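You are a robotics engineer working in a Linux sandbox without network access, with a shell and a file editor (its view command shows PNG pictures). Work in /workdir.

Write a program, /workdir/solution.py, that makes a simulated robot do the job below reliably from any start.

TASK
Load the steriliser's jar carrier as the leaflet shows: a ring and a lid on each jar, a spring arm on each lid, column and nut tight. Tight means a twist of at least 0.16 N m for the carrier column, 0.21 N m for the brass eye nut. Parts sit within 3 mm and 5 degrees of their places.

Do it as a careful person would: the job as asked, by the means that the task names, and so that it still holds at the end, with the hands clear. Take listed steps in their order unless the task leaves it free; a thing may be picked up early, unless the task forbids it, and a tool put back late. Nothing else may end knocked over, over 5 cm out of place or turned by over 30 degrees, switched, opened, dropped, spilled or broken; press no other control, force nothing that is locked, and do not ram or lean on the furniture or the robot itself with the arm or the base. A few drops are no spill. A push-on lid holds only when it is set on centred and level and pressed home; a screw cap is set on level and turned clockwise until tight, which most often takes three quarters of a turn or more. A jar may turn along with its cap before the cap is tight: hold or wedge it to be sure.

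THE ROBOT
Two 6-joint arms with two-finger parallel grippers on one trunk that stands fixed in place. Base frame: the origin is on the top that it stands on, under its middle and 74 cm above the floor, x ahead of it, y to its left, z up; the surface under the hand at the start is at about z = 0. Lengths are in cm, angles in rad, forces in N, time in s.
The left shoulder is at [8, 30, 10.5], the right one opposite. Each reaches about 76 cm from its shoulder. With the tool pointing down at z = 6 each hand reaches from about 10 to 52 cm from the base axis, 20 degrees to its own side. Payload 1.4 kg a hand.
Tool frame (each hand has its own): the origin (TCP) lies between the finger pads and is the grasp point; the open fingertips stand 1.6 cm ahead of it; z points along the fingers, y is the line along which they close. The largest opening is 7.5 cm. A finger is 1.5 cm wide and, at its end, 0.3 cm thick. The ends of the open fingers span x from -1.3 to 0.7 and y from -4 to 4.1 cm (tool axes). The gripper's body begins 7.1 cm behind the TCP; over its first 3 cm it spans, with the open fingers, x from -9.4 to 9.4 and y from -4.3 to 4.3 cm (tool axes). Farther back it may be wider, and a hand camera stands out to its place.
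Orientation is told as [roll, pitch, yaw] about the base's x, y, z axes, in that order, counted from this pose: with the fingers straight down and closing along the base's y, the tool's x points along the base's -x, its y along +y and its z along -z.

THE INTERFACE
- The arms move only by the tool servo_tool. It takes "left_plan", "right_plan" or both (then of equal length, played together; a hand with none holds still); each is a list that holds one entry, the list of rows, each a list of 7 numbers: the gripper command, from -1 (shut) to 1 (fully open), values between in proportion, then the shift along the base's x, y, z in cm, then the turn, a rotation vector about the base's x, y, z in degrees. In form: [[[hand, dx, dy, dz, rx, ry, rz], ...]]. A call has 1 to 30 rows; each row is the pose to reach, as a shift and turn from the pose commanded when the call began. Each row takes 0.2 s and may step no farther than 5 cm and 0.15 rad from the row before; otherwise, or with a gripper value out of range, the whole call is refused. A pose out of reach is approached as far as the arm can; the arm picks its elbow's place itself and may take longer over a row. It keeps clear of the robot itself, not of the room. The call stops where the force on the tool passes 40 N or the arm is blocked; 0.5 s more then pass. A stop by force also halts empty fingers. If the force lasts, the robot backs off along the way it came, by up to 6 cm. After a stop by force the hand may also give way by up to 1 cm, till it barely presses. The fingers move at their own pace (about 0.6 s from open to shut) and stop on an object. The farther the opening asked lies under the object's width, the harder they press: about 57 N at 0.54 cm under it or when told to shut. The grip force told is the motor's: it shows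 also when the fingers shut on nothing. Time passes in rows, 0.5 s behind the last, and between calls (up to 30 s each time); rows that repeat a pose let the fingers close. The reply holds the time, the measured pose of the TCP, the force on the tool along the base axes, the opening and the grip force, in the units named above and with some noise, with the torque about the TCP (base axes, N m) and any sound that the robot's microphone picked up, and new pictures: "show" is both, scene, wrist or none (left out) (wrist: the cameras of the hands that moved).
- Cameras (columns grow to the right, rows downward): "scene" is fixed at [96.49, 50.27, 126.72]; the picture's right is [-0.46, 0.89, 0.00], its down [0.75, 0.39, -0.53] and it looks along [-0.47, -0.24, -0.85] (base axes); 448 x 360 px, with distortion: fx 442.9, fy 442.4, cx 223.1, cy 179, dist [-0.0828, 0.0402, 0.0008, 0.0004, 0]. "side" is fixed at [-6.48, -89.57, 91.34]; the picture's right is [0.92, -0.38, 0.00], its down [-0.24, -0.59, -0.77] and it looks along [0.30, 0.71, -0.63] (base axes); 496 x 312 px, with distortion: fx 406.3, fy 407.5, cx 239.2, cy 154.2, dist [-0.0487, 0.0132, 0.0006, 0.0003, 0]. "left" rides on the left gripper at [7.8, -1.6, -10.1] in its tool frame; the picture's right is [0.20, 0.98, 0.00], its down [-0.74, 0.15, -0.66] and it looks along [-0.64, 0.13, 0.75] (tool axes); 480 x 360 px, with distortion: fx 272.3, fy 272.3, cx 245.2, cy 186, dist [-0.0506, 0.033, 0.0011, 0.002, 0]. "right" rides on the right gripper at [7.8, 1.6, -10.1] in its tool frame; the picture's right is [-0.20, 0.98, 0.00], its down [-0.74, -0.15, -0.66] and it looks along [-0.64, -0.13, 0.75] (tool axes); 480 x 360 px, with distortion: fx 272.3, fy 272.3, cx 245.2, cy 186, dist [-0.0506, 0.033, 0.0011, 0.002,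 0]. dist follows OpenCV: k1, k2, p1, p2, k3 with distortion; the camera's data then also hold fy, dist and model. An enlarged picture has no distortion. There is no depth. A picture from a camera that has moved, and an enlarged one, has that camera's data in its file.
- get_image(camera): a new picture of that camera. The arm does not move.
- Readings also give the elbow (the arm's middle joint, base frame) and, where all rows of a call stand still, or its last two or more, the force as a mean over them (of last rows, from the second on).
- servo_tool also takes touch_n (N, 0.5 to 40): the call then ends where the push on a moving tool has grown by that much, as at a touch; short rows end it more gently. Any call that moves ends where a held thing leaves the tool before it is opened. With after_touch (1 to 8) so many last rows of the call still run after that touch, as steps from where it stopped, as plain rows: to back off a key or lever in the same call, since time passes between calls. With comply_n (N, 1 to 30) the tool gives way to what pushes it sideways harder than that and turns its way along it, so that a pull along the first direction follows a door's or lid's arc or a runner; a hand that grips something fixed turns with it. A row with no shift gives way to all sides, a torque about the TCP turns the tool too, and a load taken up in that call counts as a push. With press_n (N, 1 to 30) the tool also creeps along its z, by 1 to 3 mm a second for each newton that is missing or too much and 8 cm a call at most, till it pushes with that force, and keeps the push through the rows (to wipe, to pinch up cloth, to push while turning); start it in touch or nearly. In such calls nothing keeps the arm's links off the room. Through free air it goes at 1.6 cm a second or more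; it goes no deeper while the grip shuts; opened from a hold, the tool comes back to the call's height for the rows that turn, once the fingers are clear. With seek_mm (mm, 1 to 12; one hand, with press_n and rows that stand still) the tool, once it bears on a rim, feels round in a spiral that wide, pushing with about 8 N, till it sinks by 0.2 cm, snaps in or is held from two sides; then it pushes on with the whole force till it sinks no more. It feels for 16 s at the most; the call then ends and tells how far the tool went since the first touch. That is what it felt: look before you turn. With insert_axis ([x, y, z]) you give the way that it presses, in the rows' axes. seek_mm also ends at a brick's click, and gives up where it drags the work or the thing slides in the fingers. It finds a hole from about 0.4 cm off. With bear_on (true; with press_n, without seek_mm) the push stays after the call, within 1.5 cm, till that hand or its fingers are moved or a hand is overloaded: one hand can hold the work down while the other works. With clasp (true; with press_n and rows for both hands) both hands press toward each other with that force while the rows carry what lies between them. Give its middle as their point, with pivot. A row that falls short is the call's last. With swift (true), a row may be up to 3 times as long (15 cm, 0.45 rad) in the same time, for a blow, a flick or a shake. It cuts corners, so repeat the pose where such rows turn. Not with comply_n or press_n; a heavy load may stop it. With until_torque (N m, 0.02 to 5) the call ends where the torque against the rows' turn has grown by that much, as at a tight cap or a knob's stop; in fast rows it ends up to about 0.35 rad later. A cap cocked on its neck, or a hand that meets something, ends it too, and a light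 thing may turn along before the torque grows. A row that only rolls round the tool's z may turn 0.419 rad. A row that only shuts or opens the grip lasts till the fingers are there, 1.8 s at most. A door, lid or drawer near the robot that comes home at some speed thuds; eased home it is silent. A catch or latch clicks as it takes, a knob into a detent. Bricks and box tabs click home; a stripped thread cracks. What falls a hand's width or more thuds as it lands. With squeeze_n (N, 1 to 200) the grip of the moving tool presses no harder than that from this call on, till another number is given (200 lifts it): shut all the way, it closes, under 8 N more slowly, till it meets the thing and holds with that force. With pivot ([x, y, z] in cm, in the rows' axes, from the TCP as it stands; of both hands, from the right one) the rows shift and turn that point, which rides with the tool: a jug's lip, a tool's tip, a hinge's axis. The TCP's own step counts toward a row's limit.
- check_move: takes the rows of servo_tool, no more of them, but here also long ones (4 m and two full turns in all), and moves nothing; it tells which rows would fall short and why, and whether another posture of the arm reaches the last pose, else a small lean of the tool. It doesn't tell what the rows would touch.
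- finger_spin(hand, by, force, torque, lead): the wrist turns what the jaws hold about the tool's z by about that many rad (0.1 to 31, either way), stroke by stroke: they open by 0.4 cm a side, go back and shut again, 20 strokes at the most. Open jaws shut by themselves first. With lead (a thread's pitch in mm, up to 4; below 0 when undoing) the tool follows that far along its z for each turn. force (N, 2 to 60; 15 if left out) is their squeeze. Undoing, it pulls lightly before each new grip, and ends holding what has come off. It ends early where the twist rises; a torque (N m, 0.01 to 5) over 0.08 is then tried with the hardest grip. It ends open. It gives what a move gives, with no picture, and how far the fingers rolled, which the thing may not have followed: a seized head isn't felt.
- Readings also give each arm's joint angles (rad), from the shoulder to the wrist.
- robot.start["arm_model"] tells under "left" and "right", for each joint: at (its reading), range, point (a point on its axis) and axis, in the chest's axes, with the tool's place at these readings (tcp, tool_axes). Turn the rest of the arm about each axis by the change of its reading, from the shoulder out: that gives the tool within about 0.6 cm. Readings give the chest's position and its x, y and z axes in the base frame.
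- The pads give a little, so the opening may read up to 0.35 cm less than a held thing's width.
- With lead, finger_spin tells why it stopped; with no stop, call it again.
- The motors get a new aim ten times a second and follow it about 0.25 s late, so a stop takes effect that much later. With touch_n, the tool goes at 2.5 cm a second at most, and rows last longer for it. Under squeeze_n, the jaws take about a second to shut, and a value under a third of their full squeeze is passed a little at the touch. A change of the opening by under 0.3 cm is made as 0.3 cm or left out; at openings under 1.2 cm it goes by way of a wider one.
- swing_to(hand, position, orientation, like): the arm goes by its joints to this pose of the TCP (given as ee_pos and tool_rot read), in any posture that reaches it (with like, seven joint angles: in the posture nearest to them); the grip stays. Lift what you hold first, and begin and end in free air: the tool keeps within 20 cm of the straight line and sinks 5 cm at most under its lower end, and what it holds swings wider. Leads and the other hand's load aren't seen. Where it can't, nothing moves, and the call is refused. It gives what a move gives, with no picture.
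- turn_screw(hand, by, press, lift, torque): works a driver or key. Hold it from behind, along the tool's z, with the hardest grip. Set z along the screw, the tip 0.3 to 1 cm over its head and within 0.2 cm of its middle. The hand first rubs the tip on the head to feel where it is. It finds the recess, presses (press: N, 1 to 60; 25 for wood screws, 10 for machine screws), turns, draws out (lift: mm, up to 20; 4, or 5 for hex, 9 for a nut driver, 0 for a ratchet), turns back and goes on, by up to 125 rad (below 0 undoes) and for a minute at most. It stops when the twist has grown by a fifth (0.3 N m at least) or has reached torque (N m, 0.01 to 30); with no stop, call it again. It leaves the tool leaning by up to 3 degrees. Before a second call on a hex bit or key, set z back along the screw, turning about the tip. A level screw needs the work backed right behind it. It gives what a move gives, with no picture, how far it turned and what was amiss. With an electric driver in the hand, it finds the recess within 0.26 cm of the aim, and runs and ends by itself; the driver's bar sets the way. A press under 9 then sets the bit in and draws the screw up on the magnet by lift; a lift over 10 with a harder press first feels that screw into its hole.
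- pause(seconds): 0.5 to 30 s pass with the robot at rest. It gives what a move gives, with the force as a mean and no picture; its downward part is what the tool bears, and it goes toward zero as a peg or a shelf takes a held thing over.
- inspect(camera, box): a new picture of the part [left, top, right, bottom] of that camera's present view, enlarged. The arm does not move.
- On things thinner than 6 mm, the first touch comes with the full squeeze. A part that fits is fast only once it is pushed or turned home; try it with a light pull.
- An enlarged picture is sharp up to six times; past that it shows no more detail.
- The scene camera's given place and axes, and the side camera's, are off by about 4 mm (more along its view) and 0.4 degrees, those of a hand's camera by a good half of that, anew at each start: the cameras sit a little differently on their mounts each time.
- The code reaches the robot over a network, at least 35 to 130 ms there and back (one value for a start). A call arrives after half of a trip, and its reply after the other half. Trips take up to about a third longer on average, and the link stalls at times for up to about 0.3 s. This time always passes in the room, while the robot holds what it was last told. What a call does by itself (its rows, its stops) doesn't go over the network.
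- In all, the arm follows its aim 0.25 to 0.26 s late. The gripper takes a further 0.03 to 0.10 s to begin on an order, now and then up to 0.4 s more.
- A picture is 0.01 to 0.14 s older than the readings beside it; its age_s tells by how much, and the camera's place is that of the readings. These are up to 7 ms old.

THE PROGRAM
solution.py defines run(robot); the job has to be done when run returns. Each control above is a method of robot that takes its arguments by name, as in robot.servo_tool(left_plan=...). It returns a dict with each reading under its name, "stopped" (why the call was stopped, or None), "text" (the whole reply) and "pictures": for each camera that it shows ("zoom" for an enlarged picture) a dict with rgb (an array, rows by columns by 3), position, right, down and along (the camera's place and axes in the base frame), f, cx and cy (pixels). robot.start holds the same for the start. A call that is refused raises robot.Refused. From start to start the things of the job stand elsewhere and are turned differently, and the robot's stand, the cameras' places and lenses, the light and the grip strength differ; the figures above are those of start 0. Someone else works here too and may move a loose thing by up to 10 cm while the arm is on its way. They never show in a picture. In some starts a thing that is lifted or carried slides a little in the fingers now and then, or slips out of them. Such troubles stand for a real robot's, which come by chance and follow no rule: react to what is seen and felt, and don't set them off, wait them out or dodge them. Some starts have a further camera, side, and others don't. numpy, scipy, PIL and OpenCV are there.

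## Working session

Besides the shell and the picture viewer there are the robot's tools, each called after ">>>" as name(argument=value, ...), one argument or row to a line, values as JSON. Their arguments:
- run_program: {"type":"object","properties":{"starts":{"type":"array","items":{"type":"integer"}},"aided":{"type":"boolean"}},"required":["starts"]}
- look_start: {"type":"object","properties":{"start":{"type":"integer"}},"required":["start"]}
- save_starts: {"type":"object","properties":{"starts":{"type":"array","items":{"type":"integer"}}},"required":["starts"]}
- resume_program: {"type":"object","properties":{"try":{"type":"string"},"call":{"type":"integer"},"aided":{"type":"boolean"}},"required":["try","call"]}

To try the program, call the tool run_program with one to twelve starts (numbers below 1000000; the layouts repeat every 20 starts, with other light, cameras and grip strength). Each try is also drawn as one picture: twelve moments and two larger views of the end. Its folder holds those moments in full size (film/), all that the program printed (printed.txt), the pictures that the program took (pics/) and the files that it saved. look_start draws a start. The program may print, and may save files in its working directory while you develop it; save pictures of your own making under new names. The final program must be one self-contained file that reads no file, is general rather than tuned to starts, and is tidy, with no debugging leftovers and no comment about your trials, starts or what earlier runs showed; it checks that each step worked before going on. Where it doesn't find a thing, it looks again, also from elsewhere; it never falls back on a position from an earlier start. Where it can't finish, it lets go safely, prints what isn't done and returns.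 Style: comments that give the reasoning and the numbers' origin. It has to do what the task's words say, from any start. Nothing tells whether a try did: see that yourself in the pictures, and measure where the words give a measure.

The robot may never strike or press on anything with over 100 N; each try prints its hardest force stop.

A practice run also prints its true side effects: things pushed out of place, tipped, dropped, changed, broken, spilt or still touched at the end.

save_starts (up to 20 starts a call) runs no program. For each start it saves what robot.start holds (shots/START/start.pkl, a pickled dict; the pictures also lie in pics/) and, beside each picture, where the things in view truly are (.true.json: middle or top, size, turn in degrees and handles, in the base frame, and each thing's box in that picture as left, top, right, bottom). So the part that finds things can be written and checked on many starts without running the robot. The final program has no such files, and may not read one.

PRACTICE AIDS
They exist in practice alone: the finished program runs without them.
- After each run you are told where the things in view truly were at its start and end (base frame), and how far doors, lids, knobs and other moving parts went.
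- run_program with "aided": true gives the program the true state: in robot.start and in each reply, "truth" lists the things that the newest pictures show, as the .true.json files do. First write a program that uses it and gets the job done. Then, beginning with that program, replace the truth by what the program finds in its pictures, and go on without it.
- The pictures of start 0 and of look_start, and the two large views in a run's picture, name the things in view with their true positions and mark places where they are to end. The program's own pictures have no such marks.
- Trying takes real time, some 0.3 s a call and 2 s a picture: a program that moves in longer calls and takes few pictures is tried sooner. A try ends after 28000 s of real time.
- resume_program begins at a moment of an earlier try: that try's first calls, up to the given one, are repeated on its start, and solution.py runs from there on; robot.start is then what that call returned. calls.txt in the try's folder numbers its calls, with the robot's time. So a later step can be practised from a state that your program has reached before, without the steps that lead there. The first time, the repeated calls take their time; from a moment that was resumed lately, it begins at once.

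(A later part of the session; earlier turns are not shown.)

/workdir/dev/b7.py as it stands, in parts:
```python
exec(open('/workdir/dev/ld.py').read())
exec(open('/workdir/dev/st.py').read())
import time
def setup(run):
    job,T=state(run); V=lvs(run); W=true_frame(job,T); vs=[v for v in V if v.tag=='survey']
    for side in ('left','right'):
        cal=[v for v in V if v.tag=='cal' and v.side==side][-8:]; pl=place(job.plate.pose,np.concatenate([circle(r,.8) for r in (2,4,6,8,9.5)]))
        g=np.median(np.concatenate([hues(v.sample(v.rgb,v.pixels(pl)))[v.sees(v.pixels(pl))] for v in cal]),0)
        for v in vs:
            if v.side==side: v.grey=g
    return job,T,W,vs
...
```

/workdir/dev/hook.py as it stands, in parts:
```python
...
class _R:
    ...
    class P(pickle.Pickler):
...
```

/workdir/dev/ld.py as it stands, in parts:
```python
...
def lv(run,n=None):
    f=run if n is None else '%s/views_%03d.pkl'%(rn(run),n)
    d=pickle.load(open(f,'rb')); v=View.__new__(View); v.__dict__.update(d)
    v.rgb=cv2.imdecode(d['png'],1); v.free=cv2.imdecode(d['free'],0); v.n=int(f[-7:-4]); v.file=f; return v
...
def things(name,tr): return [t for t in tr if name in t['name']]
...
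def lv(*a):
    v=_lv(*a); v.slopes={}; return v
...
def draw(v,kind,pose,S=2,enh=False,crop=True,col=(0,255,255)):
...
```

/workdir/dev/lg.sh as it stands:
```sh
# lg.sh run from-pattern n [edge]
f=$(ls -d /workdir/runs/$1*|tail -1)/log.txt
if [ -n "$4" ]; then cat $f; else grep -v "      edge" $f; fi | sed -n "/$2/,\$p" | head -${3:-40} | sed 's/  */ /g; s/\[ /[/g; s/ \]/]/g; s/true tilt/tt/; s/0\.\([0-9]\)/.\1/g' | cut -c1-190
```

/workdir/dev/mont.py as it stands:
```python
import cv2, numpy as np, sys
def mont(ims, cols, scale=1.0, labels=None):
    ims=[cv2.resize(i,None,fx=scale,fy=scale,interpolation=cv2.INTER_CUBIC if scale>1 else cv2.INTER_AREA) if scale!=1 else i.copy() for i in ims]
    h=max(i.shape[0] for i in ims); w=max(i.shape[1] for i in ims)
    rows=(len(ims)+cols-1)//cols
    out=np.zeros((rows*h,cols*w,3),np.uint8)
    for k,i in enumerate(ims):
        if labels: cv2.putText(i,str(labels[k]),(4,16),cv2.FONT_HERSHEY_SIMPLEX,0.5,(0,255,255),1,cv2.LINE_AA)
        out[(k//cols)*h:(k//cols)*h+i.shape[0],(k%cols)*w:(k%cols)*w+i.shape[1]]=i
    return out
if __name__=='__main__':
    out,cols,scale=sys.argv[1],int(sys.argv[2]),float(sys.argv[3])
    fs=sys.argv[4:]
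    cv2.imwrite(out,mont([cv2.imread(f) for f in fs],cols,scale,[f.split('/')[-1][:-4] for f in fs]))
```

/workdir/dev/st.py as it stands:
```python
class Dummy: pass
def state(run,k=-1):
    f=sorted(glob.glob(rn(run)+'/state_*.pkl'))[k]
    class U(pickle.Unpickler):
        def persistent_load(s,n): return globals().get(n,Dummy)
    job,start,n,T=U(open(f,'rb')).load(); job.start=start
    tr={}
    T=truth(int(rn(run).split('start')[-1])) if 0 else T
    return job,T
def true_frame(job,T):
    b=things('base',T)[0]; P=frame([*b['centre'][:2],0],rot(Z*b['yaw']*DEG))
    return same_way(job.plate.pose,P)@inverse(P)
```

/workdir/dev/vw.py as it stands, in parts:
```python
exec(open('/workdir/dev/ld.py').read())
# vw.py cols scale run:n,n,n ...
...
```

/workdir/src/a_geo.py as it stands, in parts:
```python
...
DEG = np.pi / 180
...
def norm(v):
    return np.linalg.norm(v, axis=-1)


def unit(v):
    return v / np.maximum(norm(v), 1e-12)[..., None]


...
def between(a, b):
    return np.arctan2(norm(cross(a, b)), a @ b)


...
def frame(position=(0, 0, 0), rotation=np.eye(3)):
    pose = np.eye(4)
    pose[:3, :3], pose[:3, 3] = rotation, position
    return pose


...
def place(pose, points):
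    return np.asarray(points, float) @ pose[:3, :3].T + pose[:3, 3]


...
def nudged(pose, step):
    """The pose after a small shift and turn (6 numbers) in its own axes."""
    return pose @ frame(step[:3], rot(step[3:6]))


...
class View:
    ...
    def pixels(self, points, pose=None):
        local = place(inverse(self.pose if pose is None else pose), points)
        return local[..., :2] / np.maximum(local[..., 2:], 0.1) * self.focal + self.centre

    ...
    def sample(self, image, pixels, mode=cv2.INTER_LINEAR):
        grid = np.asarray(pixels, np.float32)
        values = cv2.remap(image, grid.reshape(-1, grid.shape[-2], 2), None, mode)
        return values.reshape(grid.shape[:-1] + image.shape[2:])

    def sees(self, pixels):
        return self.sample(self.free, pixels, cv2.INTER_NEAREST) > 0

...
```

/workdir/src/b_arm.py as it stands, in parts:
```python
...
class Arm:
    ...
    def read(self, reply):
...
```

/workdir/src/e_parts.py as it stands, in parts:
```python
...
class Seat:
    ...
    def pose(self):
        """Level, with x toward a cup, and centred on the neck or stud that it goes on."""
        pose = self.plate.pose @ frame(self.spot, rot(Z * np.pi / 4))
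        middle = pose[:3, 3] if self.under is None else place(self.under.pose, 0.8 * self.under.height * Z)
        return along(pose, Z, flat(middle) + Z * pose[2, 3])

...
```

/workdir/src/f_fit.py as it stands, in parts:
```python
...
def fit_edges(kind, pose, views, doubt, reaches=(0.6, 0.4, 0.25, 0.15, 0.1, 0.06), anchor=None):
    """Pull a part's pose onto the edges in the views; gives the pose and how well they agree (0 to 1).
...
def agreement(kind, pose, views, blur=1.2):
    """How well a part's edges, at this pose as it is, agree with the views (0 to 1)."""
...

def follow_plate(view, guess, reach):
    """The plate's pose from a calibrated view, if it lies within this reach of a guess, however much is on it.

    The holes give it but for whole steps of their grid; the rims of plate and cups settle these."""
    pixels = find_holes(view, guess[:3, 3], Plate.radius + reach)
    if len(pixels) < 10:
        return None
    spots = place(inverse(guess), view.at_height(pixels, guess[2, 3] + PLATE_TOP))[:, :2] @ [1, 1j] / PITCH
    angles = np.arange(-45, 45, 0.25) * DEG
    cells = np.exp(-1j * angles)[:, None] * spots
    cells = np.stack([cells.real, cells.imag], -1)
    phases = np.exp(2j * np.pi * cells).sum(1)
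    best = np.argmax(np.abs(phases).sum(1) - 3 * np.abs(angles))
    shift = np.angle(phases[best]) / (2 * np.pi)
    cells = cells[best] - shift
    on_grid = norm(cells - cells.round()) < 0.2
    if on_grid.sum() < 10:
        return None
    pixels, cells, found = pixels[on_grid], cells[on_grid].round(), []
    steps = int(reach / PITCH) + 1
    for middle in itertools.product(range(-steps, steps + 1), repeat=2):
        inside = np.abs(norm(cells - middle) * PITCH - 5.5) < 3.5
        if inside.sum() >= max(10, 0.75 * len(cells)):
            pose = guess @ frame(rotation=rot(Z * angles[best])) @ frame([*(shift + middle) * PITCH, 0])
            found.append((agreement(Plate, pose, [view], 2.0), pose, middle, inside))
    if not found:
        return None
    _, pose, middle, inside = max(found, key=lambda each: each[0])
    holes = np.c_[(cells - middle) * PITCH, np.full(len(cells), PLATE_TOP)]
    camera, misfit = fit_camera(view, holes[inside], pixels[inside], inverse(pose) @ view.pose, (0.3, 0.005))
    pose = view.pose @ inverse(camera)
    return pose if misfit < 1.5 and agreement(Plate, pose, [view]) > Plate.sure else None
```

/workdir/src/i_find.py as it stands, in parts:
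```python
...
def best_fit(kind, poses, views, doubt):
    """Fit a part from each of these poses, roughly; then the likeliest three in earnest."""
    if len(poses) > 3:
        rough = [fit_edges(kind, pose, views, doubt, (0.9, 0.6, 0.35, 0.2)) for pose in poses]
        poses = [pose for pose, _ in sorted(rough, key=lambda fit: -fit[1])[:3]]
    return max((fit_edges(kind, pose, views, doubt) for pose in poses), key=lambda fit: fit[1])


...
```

View /workdir/v/a.png

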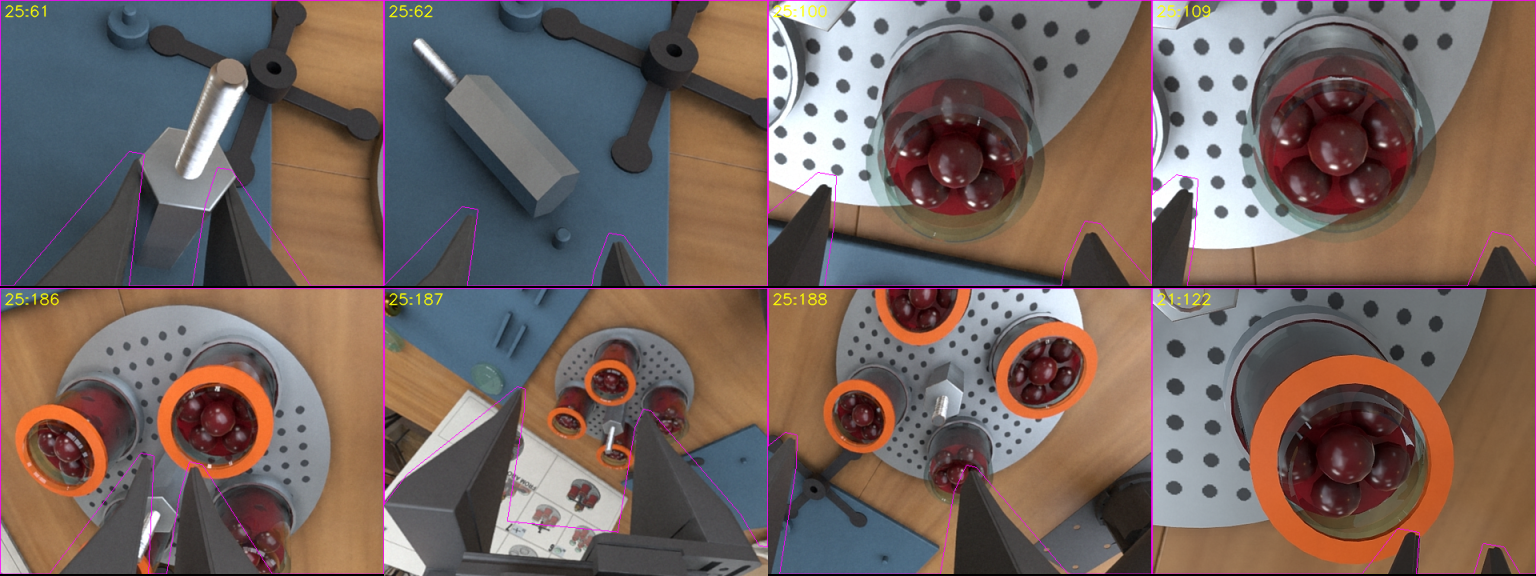

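```bash
cd /workdir; cat > /tmp/d.py <<'E'
exec(open('/workdir/dev/ld.py').read()); exec(open('/workdir/dev/st.py').read())
run='032_start25'; job,T=state(run); P=job.plate.pose; print(P[:3,3])
import inspect
src=open('/workdir/src/f_fit.py').read(); src=src[src.index('def follow_plate'):].replace('    if on_grid.sum() < 10','    print("holes",len(pixels),"on",on_grid.sum(),"ang",angles[best]/DEG)\n    if on_grid.sum() < 10').replace('    return pose if misfit','    print("misfit %.2f agr %.2f"%(misfit,agreement(Plate,pose,[view])),pose[:3,3]-P[:3,3],np.array(sorted(f[0] for f in found)[-3:]))\n    return pose if misfit')
exec(src)
for n in (183,186,187,188,189,190): print(n,end=' '); follow_plate(lv(run,n),P,1.5 if n in(183,186,188) else 12)
ims=[]
for n in (98,100,109,116,160):
    v=lv(run,n); t=min(things('cherry',v.truth),key=lambda t:norm(v.pixels(place(job.W,np.array(t['centre'])))-v.size/2)); c=place(job.W,np.array(t['centre'])); p=frame(c-3.5*Z)
    a,s=fit_edges(Jar,p,[v],[.3]*3+[.002]*3); 
    b,s2=best_fit(Jar,[nudged(p@frame(3.5*Z),d)@frame(-3.5*Z) for d in np.r_[np.eye(6),-np.eye(6)]*[1,1,1,.25,.25,.4]],[v],[.7]*3+[.15]*3); f,s3=fit_edges(Jar,p,[v],[.5]*3+[.1]*3)
    print(n,'upright %.2f'%s,a[:3,3]-p[:3,3],'free %.2f %.1f'%(s3,between(f[:3,2],Z)/DEG),'multi %.2f %.1f'%(s2,between(b[:3,2],Z)/DEG)); ims+=[draw(v,Jar,a,1.6,1),draw(v,Jar,b,1.6,1)]
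cv2.imwrite('/workdir/v/a.png',mont(ims[2:6],4))
E
python3 -W ignore /tmp/d.py
```

```text
[28.87 29.1   0.11]
183 holes 23 on 23 ang 0.75
misfit 1.29 agr 0.53 [ 0.03 -0.06  0.13] [0.24 0.28 0.46]
186 holes 29 on 29 ang 0.25
misfit 1.29 agr 0.53 [ 0.   -0.17  0.17] [0.32 0.33 0.49]
187 holes 38 on 38 ang 0.0
misfit 0.82 agr 0.52 [-0.18 -0.25  0.27] [0.39 0.43 0.54]
188 holes 54 on 54 ang 0.0
misfit 1.20 agr 0.52 [-0.04 -0.08  0.02] [0.44 0.51 0.56]
189 holes 50 on 44 ang -0.25
misfit 0.96 agr 0.53 [-0.42 -0.24  0.09] [0.4  0.47 0.54]
190 holes 41 on 34 ang -0.25
misfit 0.60 agr 0.49 [-0.41 -0.18  0.11] [0.44 0.51 0.52]
98 upright 0.39 [0.09 0.01 0.02] free 0.40 0.5 multi 0.40 0.5
100 upright 0.51 [ 0.08 -0.06 -0.17] free 0.35 5.8 multi 0.38 7.7
109 upright 0.56 [ 0.13 -0.02 -0.12] free 0.44 3.9 multi 0.50 13.8
116 upright 0.57 [ 0.06  0.07 -0.08] free 0.47 1.6 multi 0.44 10.0
160 upright 0.44 [ 0.07 -0.01 -0.09] free 0.31 4.4 multi 0.33 7.6
```

View /workdir/v/a.png

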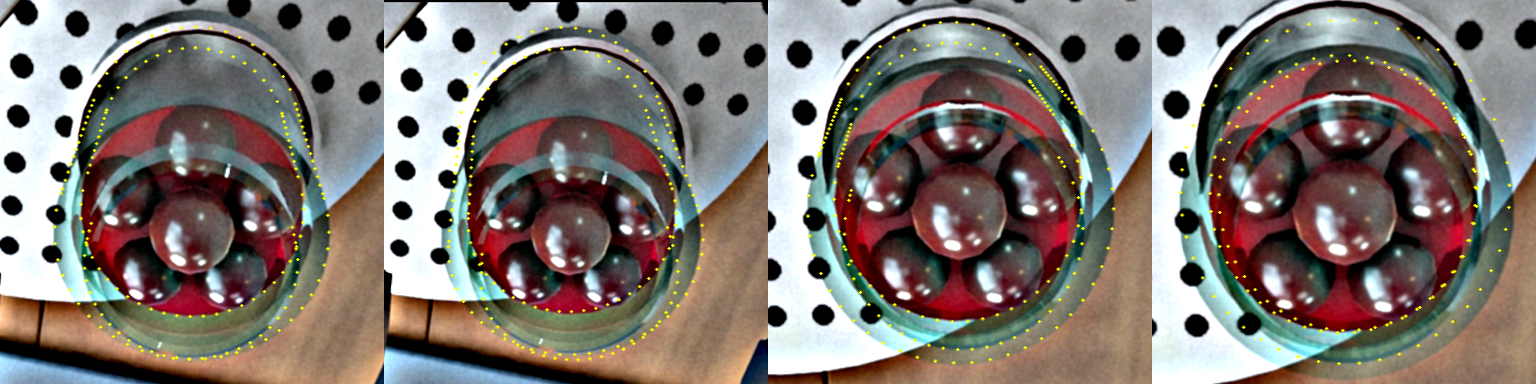

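```bash
cd /workdir; cat > /tmp/d.py <<'E'
exec(open('/workdir/dev/b7.py').read().split("if __name__")[0])
ims=[]
for run in ('031_start25','031_start22','030_start21'):
    job,T,W,vs=setup(run); S=[];Wt=[]
    pts=np.stack(np.broadcast_arrays(np.arange(62,10,-.15)[:,None],np.arange(78,-34,-.15),1.2),-1)
    for v in vs:
        px=v.pixels(pts); sight=v.pose[:3,3]-pts; w=v.sees(px)*(sight@v.pose[:3,2]<0)*(unit(sight)[...,2]**2/norm(sight))**6; S.append(v.sample(v.rgb,px)*w[...,None]); Wt.append(w)
    ims.append((sum(S)/(sum(Wt)[...,None]+1e-30)).astype(np.uint8)[:,:,::-1])
cv2.imwrite('/workdir/v/a.png',mont(ims,2,1))
E
python3 -W ignore /tmp/d.py
```

```text
(no output)
```

View /workdir/v/a.png

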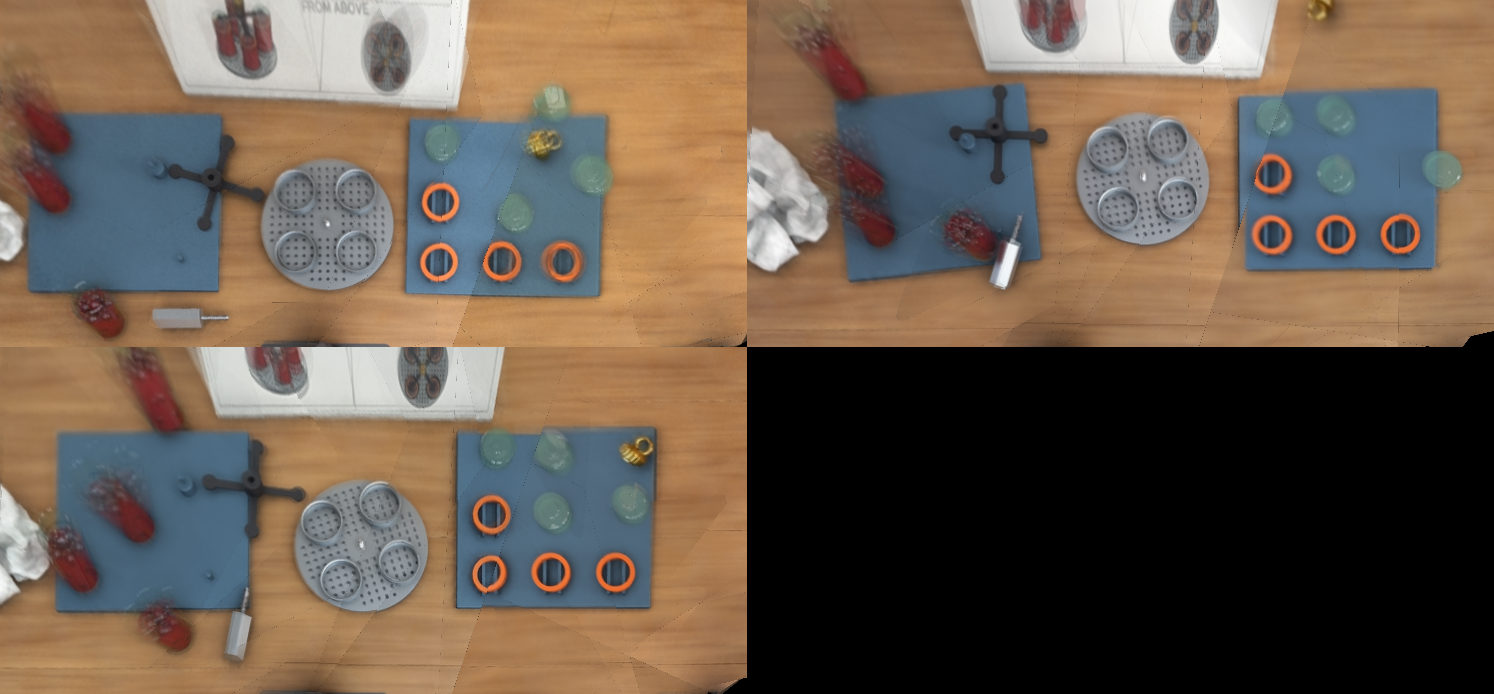

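```bash
cd /workdir; bash dev/lg.sh 032_start28 "FILL 6" 24 e; echo;  bash dev/lg.sh 032_start29 "FILL 6" 17 e | tail -12; for r in 21 28 29; do grep -E "tighten|stroke.*True|check|!!|stopped|text" runs/032_start$r/log.txt | head -9 | sed 's/  */ /g' | cut -c1-150; done
```

```text
#526 v111 FILL 6 ring t=982.0
#526 v111 take left ring [25.3 3.27 1.74] lean 0 tool z [0. -.02 -1.]
#529 v112 see ring True .85 moved [0. .1 .06] 1.0deg tilt .3 err [-0. -.09 0.] tt 0
#531 v113 see ring True .84 moved [-.08 -.08 .01] .1deg tilt .3 err [-.08 -.17 .01] tt 0
#538 v114 see ring held True .79 moved [.18 .09 -.01] 1.8deg tilt 2.2 err [-.06 -.04 .04] tt 2
#538 v114 took True w .66 [.02 -0. .18]
#538 v114 put ring
#541 v115 plate [.06 -.13 -0.] .0deg .44
#542 v116 see ring held True .72 moved [.08 .02 .01] 1.0deg tilt 15.1 err [.03 .04 0.] tt 16
#543 v117 see jar None .39 moved [-.09 .01 -0.] .0deg tilt .1 err [.08 .01 -.02] tt 0
#544 v117 edge [.4 -1. .7] z 7.93 [0. -.2 .1]
#545 v117 edge [.4 -1.3 1.] z 7.56 [-.2 -.6 .5]
#546 v117 edge [.2 .1 .8] z 7.24 [.1 .4 -.2]
#547 v117 edge [-.4 .2 -.4] z 6.97 [0. -.3 .5]
#548 v117 edge [-.6 -.2 0.] z 6.96 [-.7 -.6 .8]
#548 v117 lowered True [.06 .02 .72] [-.7 -.6 .8]
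#552 v118 plate [1.2 -.32 .02] -.1deg .42
#553 v119 see ring True .68 moved [.17 -.02 .01] .5deg tilt .5 err [.05 -.11 -.06] tt 0
#553 v119 check ring False off [-1.02 .31 -.01] .5deg
#553 v119 take left ring [32.39 17.78 6.94] lean 0 tool z [.01 -0. -1.]
#556 v120 see ring True .70 moved [-.11 -.06 -.09] 2.2deg tilt 2.3 err [-.06 -.17 -.15] tt 0
#556 v120 took False w 2.03 None
#556 v120 take left ring [32.27 17.72 6.85] lean 10 tool z [.06 -.21 -.98]
#559 v121 see ring True .65 moved [.07 .04 .09] 1.8deg tilt .5 err [.02 -.13 -.06] tt 0

#493 v127 took True w .57 [-.02 .05 .12]
#493 v127 put ring
#496 v128 plate [.06 .04 -.01] .3deg .45
#497 v129 see ring held True .79 moved [.12 -.03 .01] .5deg tilt 14.7 err [.02 -.07 -.01] tt 15
#498 v130 see jar None .27 moved [-.01 .01 0.] .0deg tilt .1 err [.31 .41 .01] tt 0
#499 v130 edge [-1.6 -.7 -.3] z 7.87 [-.1 1.5 .5]
#500 v130 edge [-.5 -1.1 .6] z 7.56 [1.3 -1.1 -.1]
#501 v130 edge [-1.3 .3 -.3] z 7.17 [-.2 -.4 -.7]
#502 v130 edge [-1.7 .3 1.2] z 7.17 [.5 -1.2 0.]
#503 v130 edge [-1.7 .9 .6] z 7.06 [1.2 -.7 1.7]
#503 v130 lowered True [-.13 -.03 .79] [1.2 -.7 1.7]
#507 v131 plate [-.05 -.03 -.02] -.1deg .48
#173 v69 check column True off [-0. -0.03 0. ] 0.0deg
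#284 v76 stroke 18 True [0.03 0.07 0.13 0.21] [(-79.0, 1.0), (-93.0, 1.4), (5.0, 6.1), (40.0, 2.2)]
#298 v77 tighten True [-0.06 -0.05 -0.17 -0.12 0.11 0.27 0.27] [-1.2 -1.3 6.3]
#333 v86 check jar True off [-0.1 0.49 0. ] 0.0deg
#361 v93 check jar True off [-0.04 -0.04 0. ] 0.0deg
#391 v100 check jar False off [-0.19 0.48 0.07] 6.0deg
#418 v107 check jar True off [0. 0.06 0. ] 0.0deg
#448 v114 check jar True off [ 0.16 -0.18 0. ] 0.0deg
#475 v122 check ring False off [-0.01 -0.09 0.58] 12.1deg
#180 v69 check column True off [0.03 0.03 0. ] 0.0deg
#299 v76 stroke 18 True [-0.01 0.11 0.15 0.18] [(2.0, 1.0), (70.0, 1.5), (175.0, 6.1), (155.0, 2.2)]
#321 v77 tighten False [ 0.12 0.11 0.08 0.09 0.03 0.02 0.02 0.04 -0.13 -0.14 -0.1 -0.04 0.07 0.19] [0.2 0.4 8. ]
#329 v78 stroke 18 True [-0.08 0.32] [(-2.0, 1.0), (70.0, 1.5), (162.0, 6.1), (155.0, 2.2)]
#353 v79 tighten False [0.19 0.22 0.23 0.14 0.21 0.16 0.21 0.13 0.18 0.14 0.15 0.18 0.19 0.11] [0.7 0. 8.1]
#362 v80 stroke 18 True [0.07 0.3 ] [(-7.0, 1.0), (70.0, 1.5), (157.0, 6.1), (155.0, 2.2)]
#383 v81 tighten False [0.2 0.19 0.18 0.19 0.19 0.23 0.19 0.22 0.18 0.16 0.18 0.18 0.18 0.13] [ 0.6 -1.7 8.1]
#393 v82 stroke 18 True [0.01 0.24] [(-12.0, 1.0), (70.0, 1.5), (153.0, 6.1), (155.0, 2.2)]
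#405 v83 tighten True [0.26 0.3 ] [-1.6 -0.5 7. ]
#197 v74 check column True off [-0.01 0.01 0. ] 0.0deg
#305 v81 stroke 18 True [ 0.01 0.05 0.13 -0.02 0.31] [(166.0, 1.0), (-45.0, 2.5), (-105.0, 6.1), (98.0, 1.4)]
#320 v82 tighten True [0.25 0.24 0.23 0.22 0.19 0.28 0.21 0.3 ] [-2.5 1. 7.6]
#330 v84 [call 330 text: left hand out of reach, approached as far as the arm can: row 3 (row 3: the arm would meet the robot's body; short by 0.3 cm 
#331 v84 [call 331 text: left hand out of reach, approached as far as the arm can: row 2 (row 2: the arm would meet the robot's body; short by 0.4 cm 
#332 v84 [call 332 text: left hand out of reach, approached as far as the arm can: row 2 (row 2: the arm would meet the robot's body; short by 0.4 cm 
#333 v84 [call 333 text: left hand out of reach, approached as far as the arm can: row 2 (row 2: the arm would meet the robot's body; short by 0.4 cm 
#351 v89 check jar True off [0.17 0.49 0. ] 0.0deg
#376 v96 check jar True off [-0.11 -0.47 0. ] 0.0deg
```

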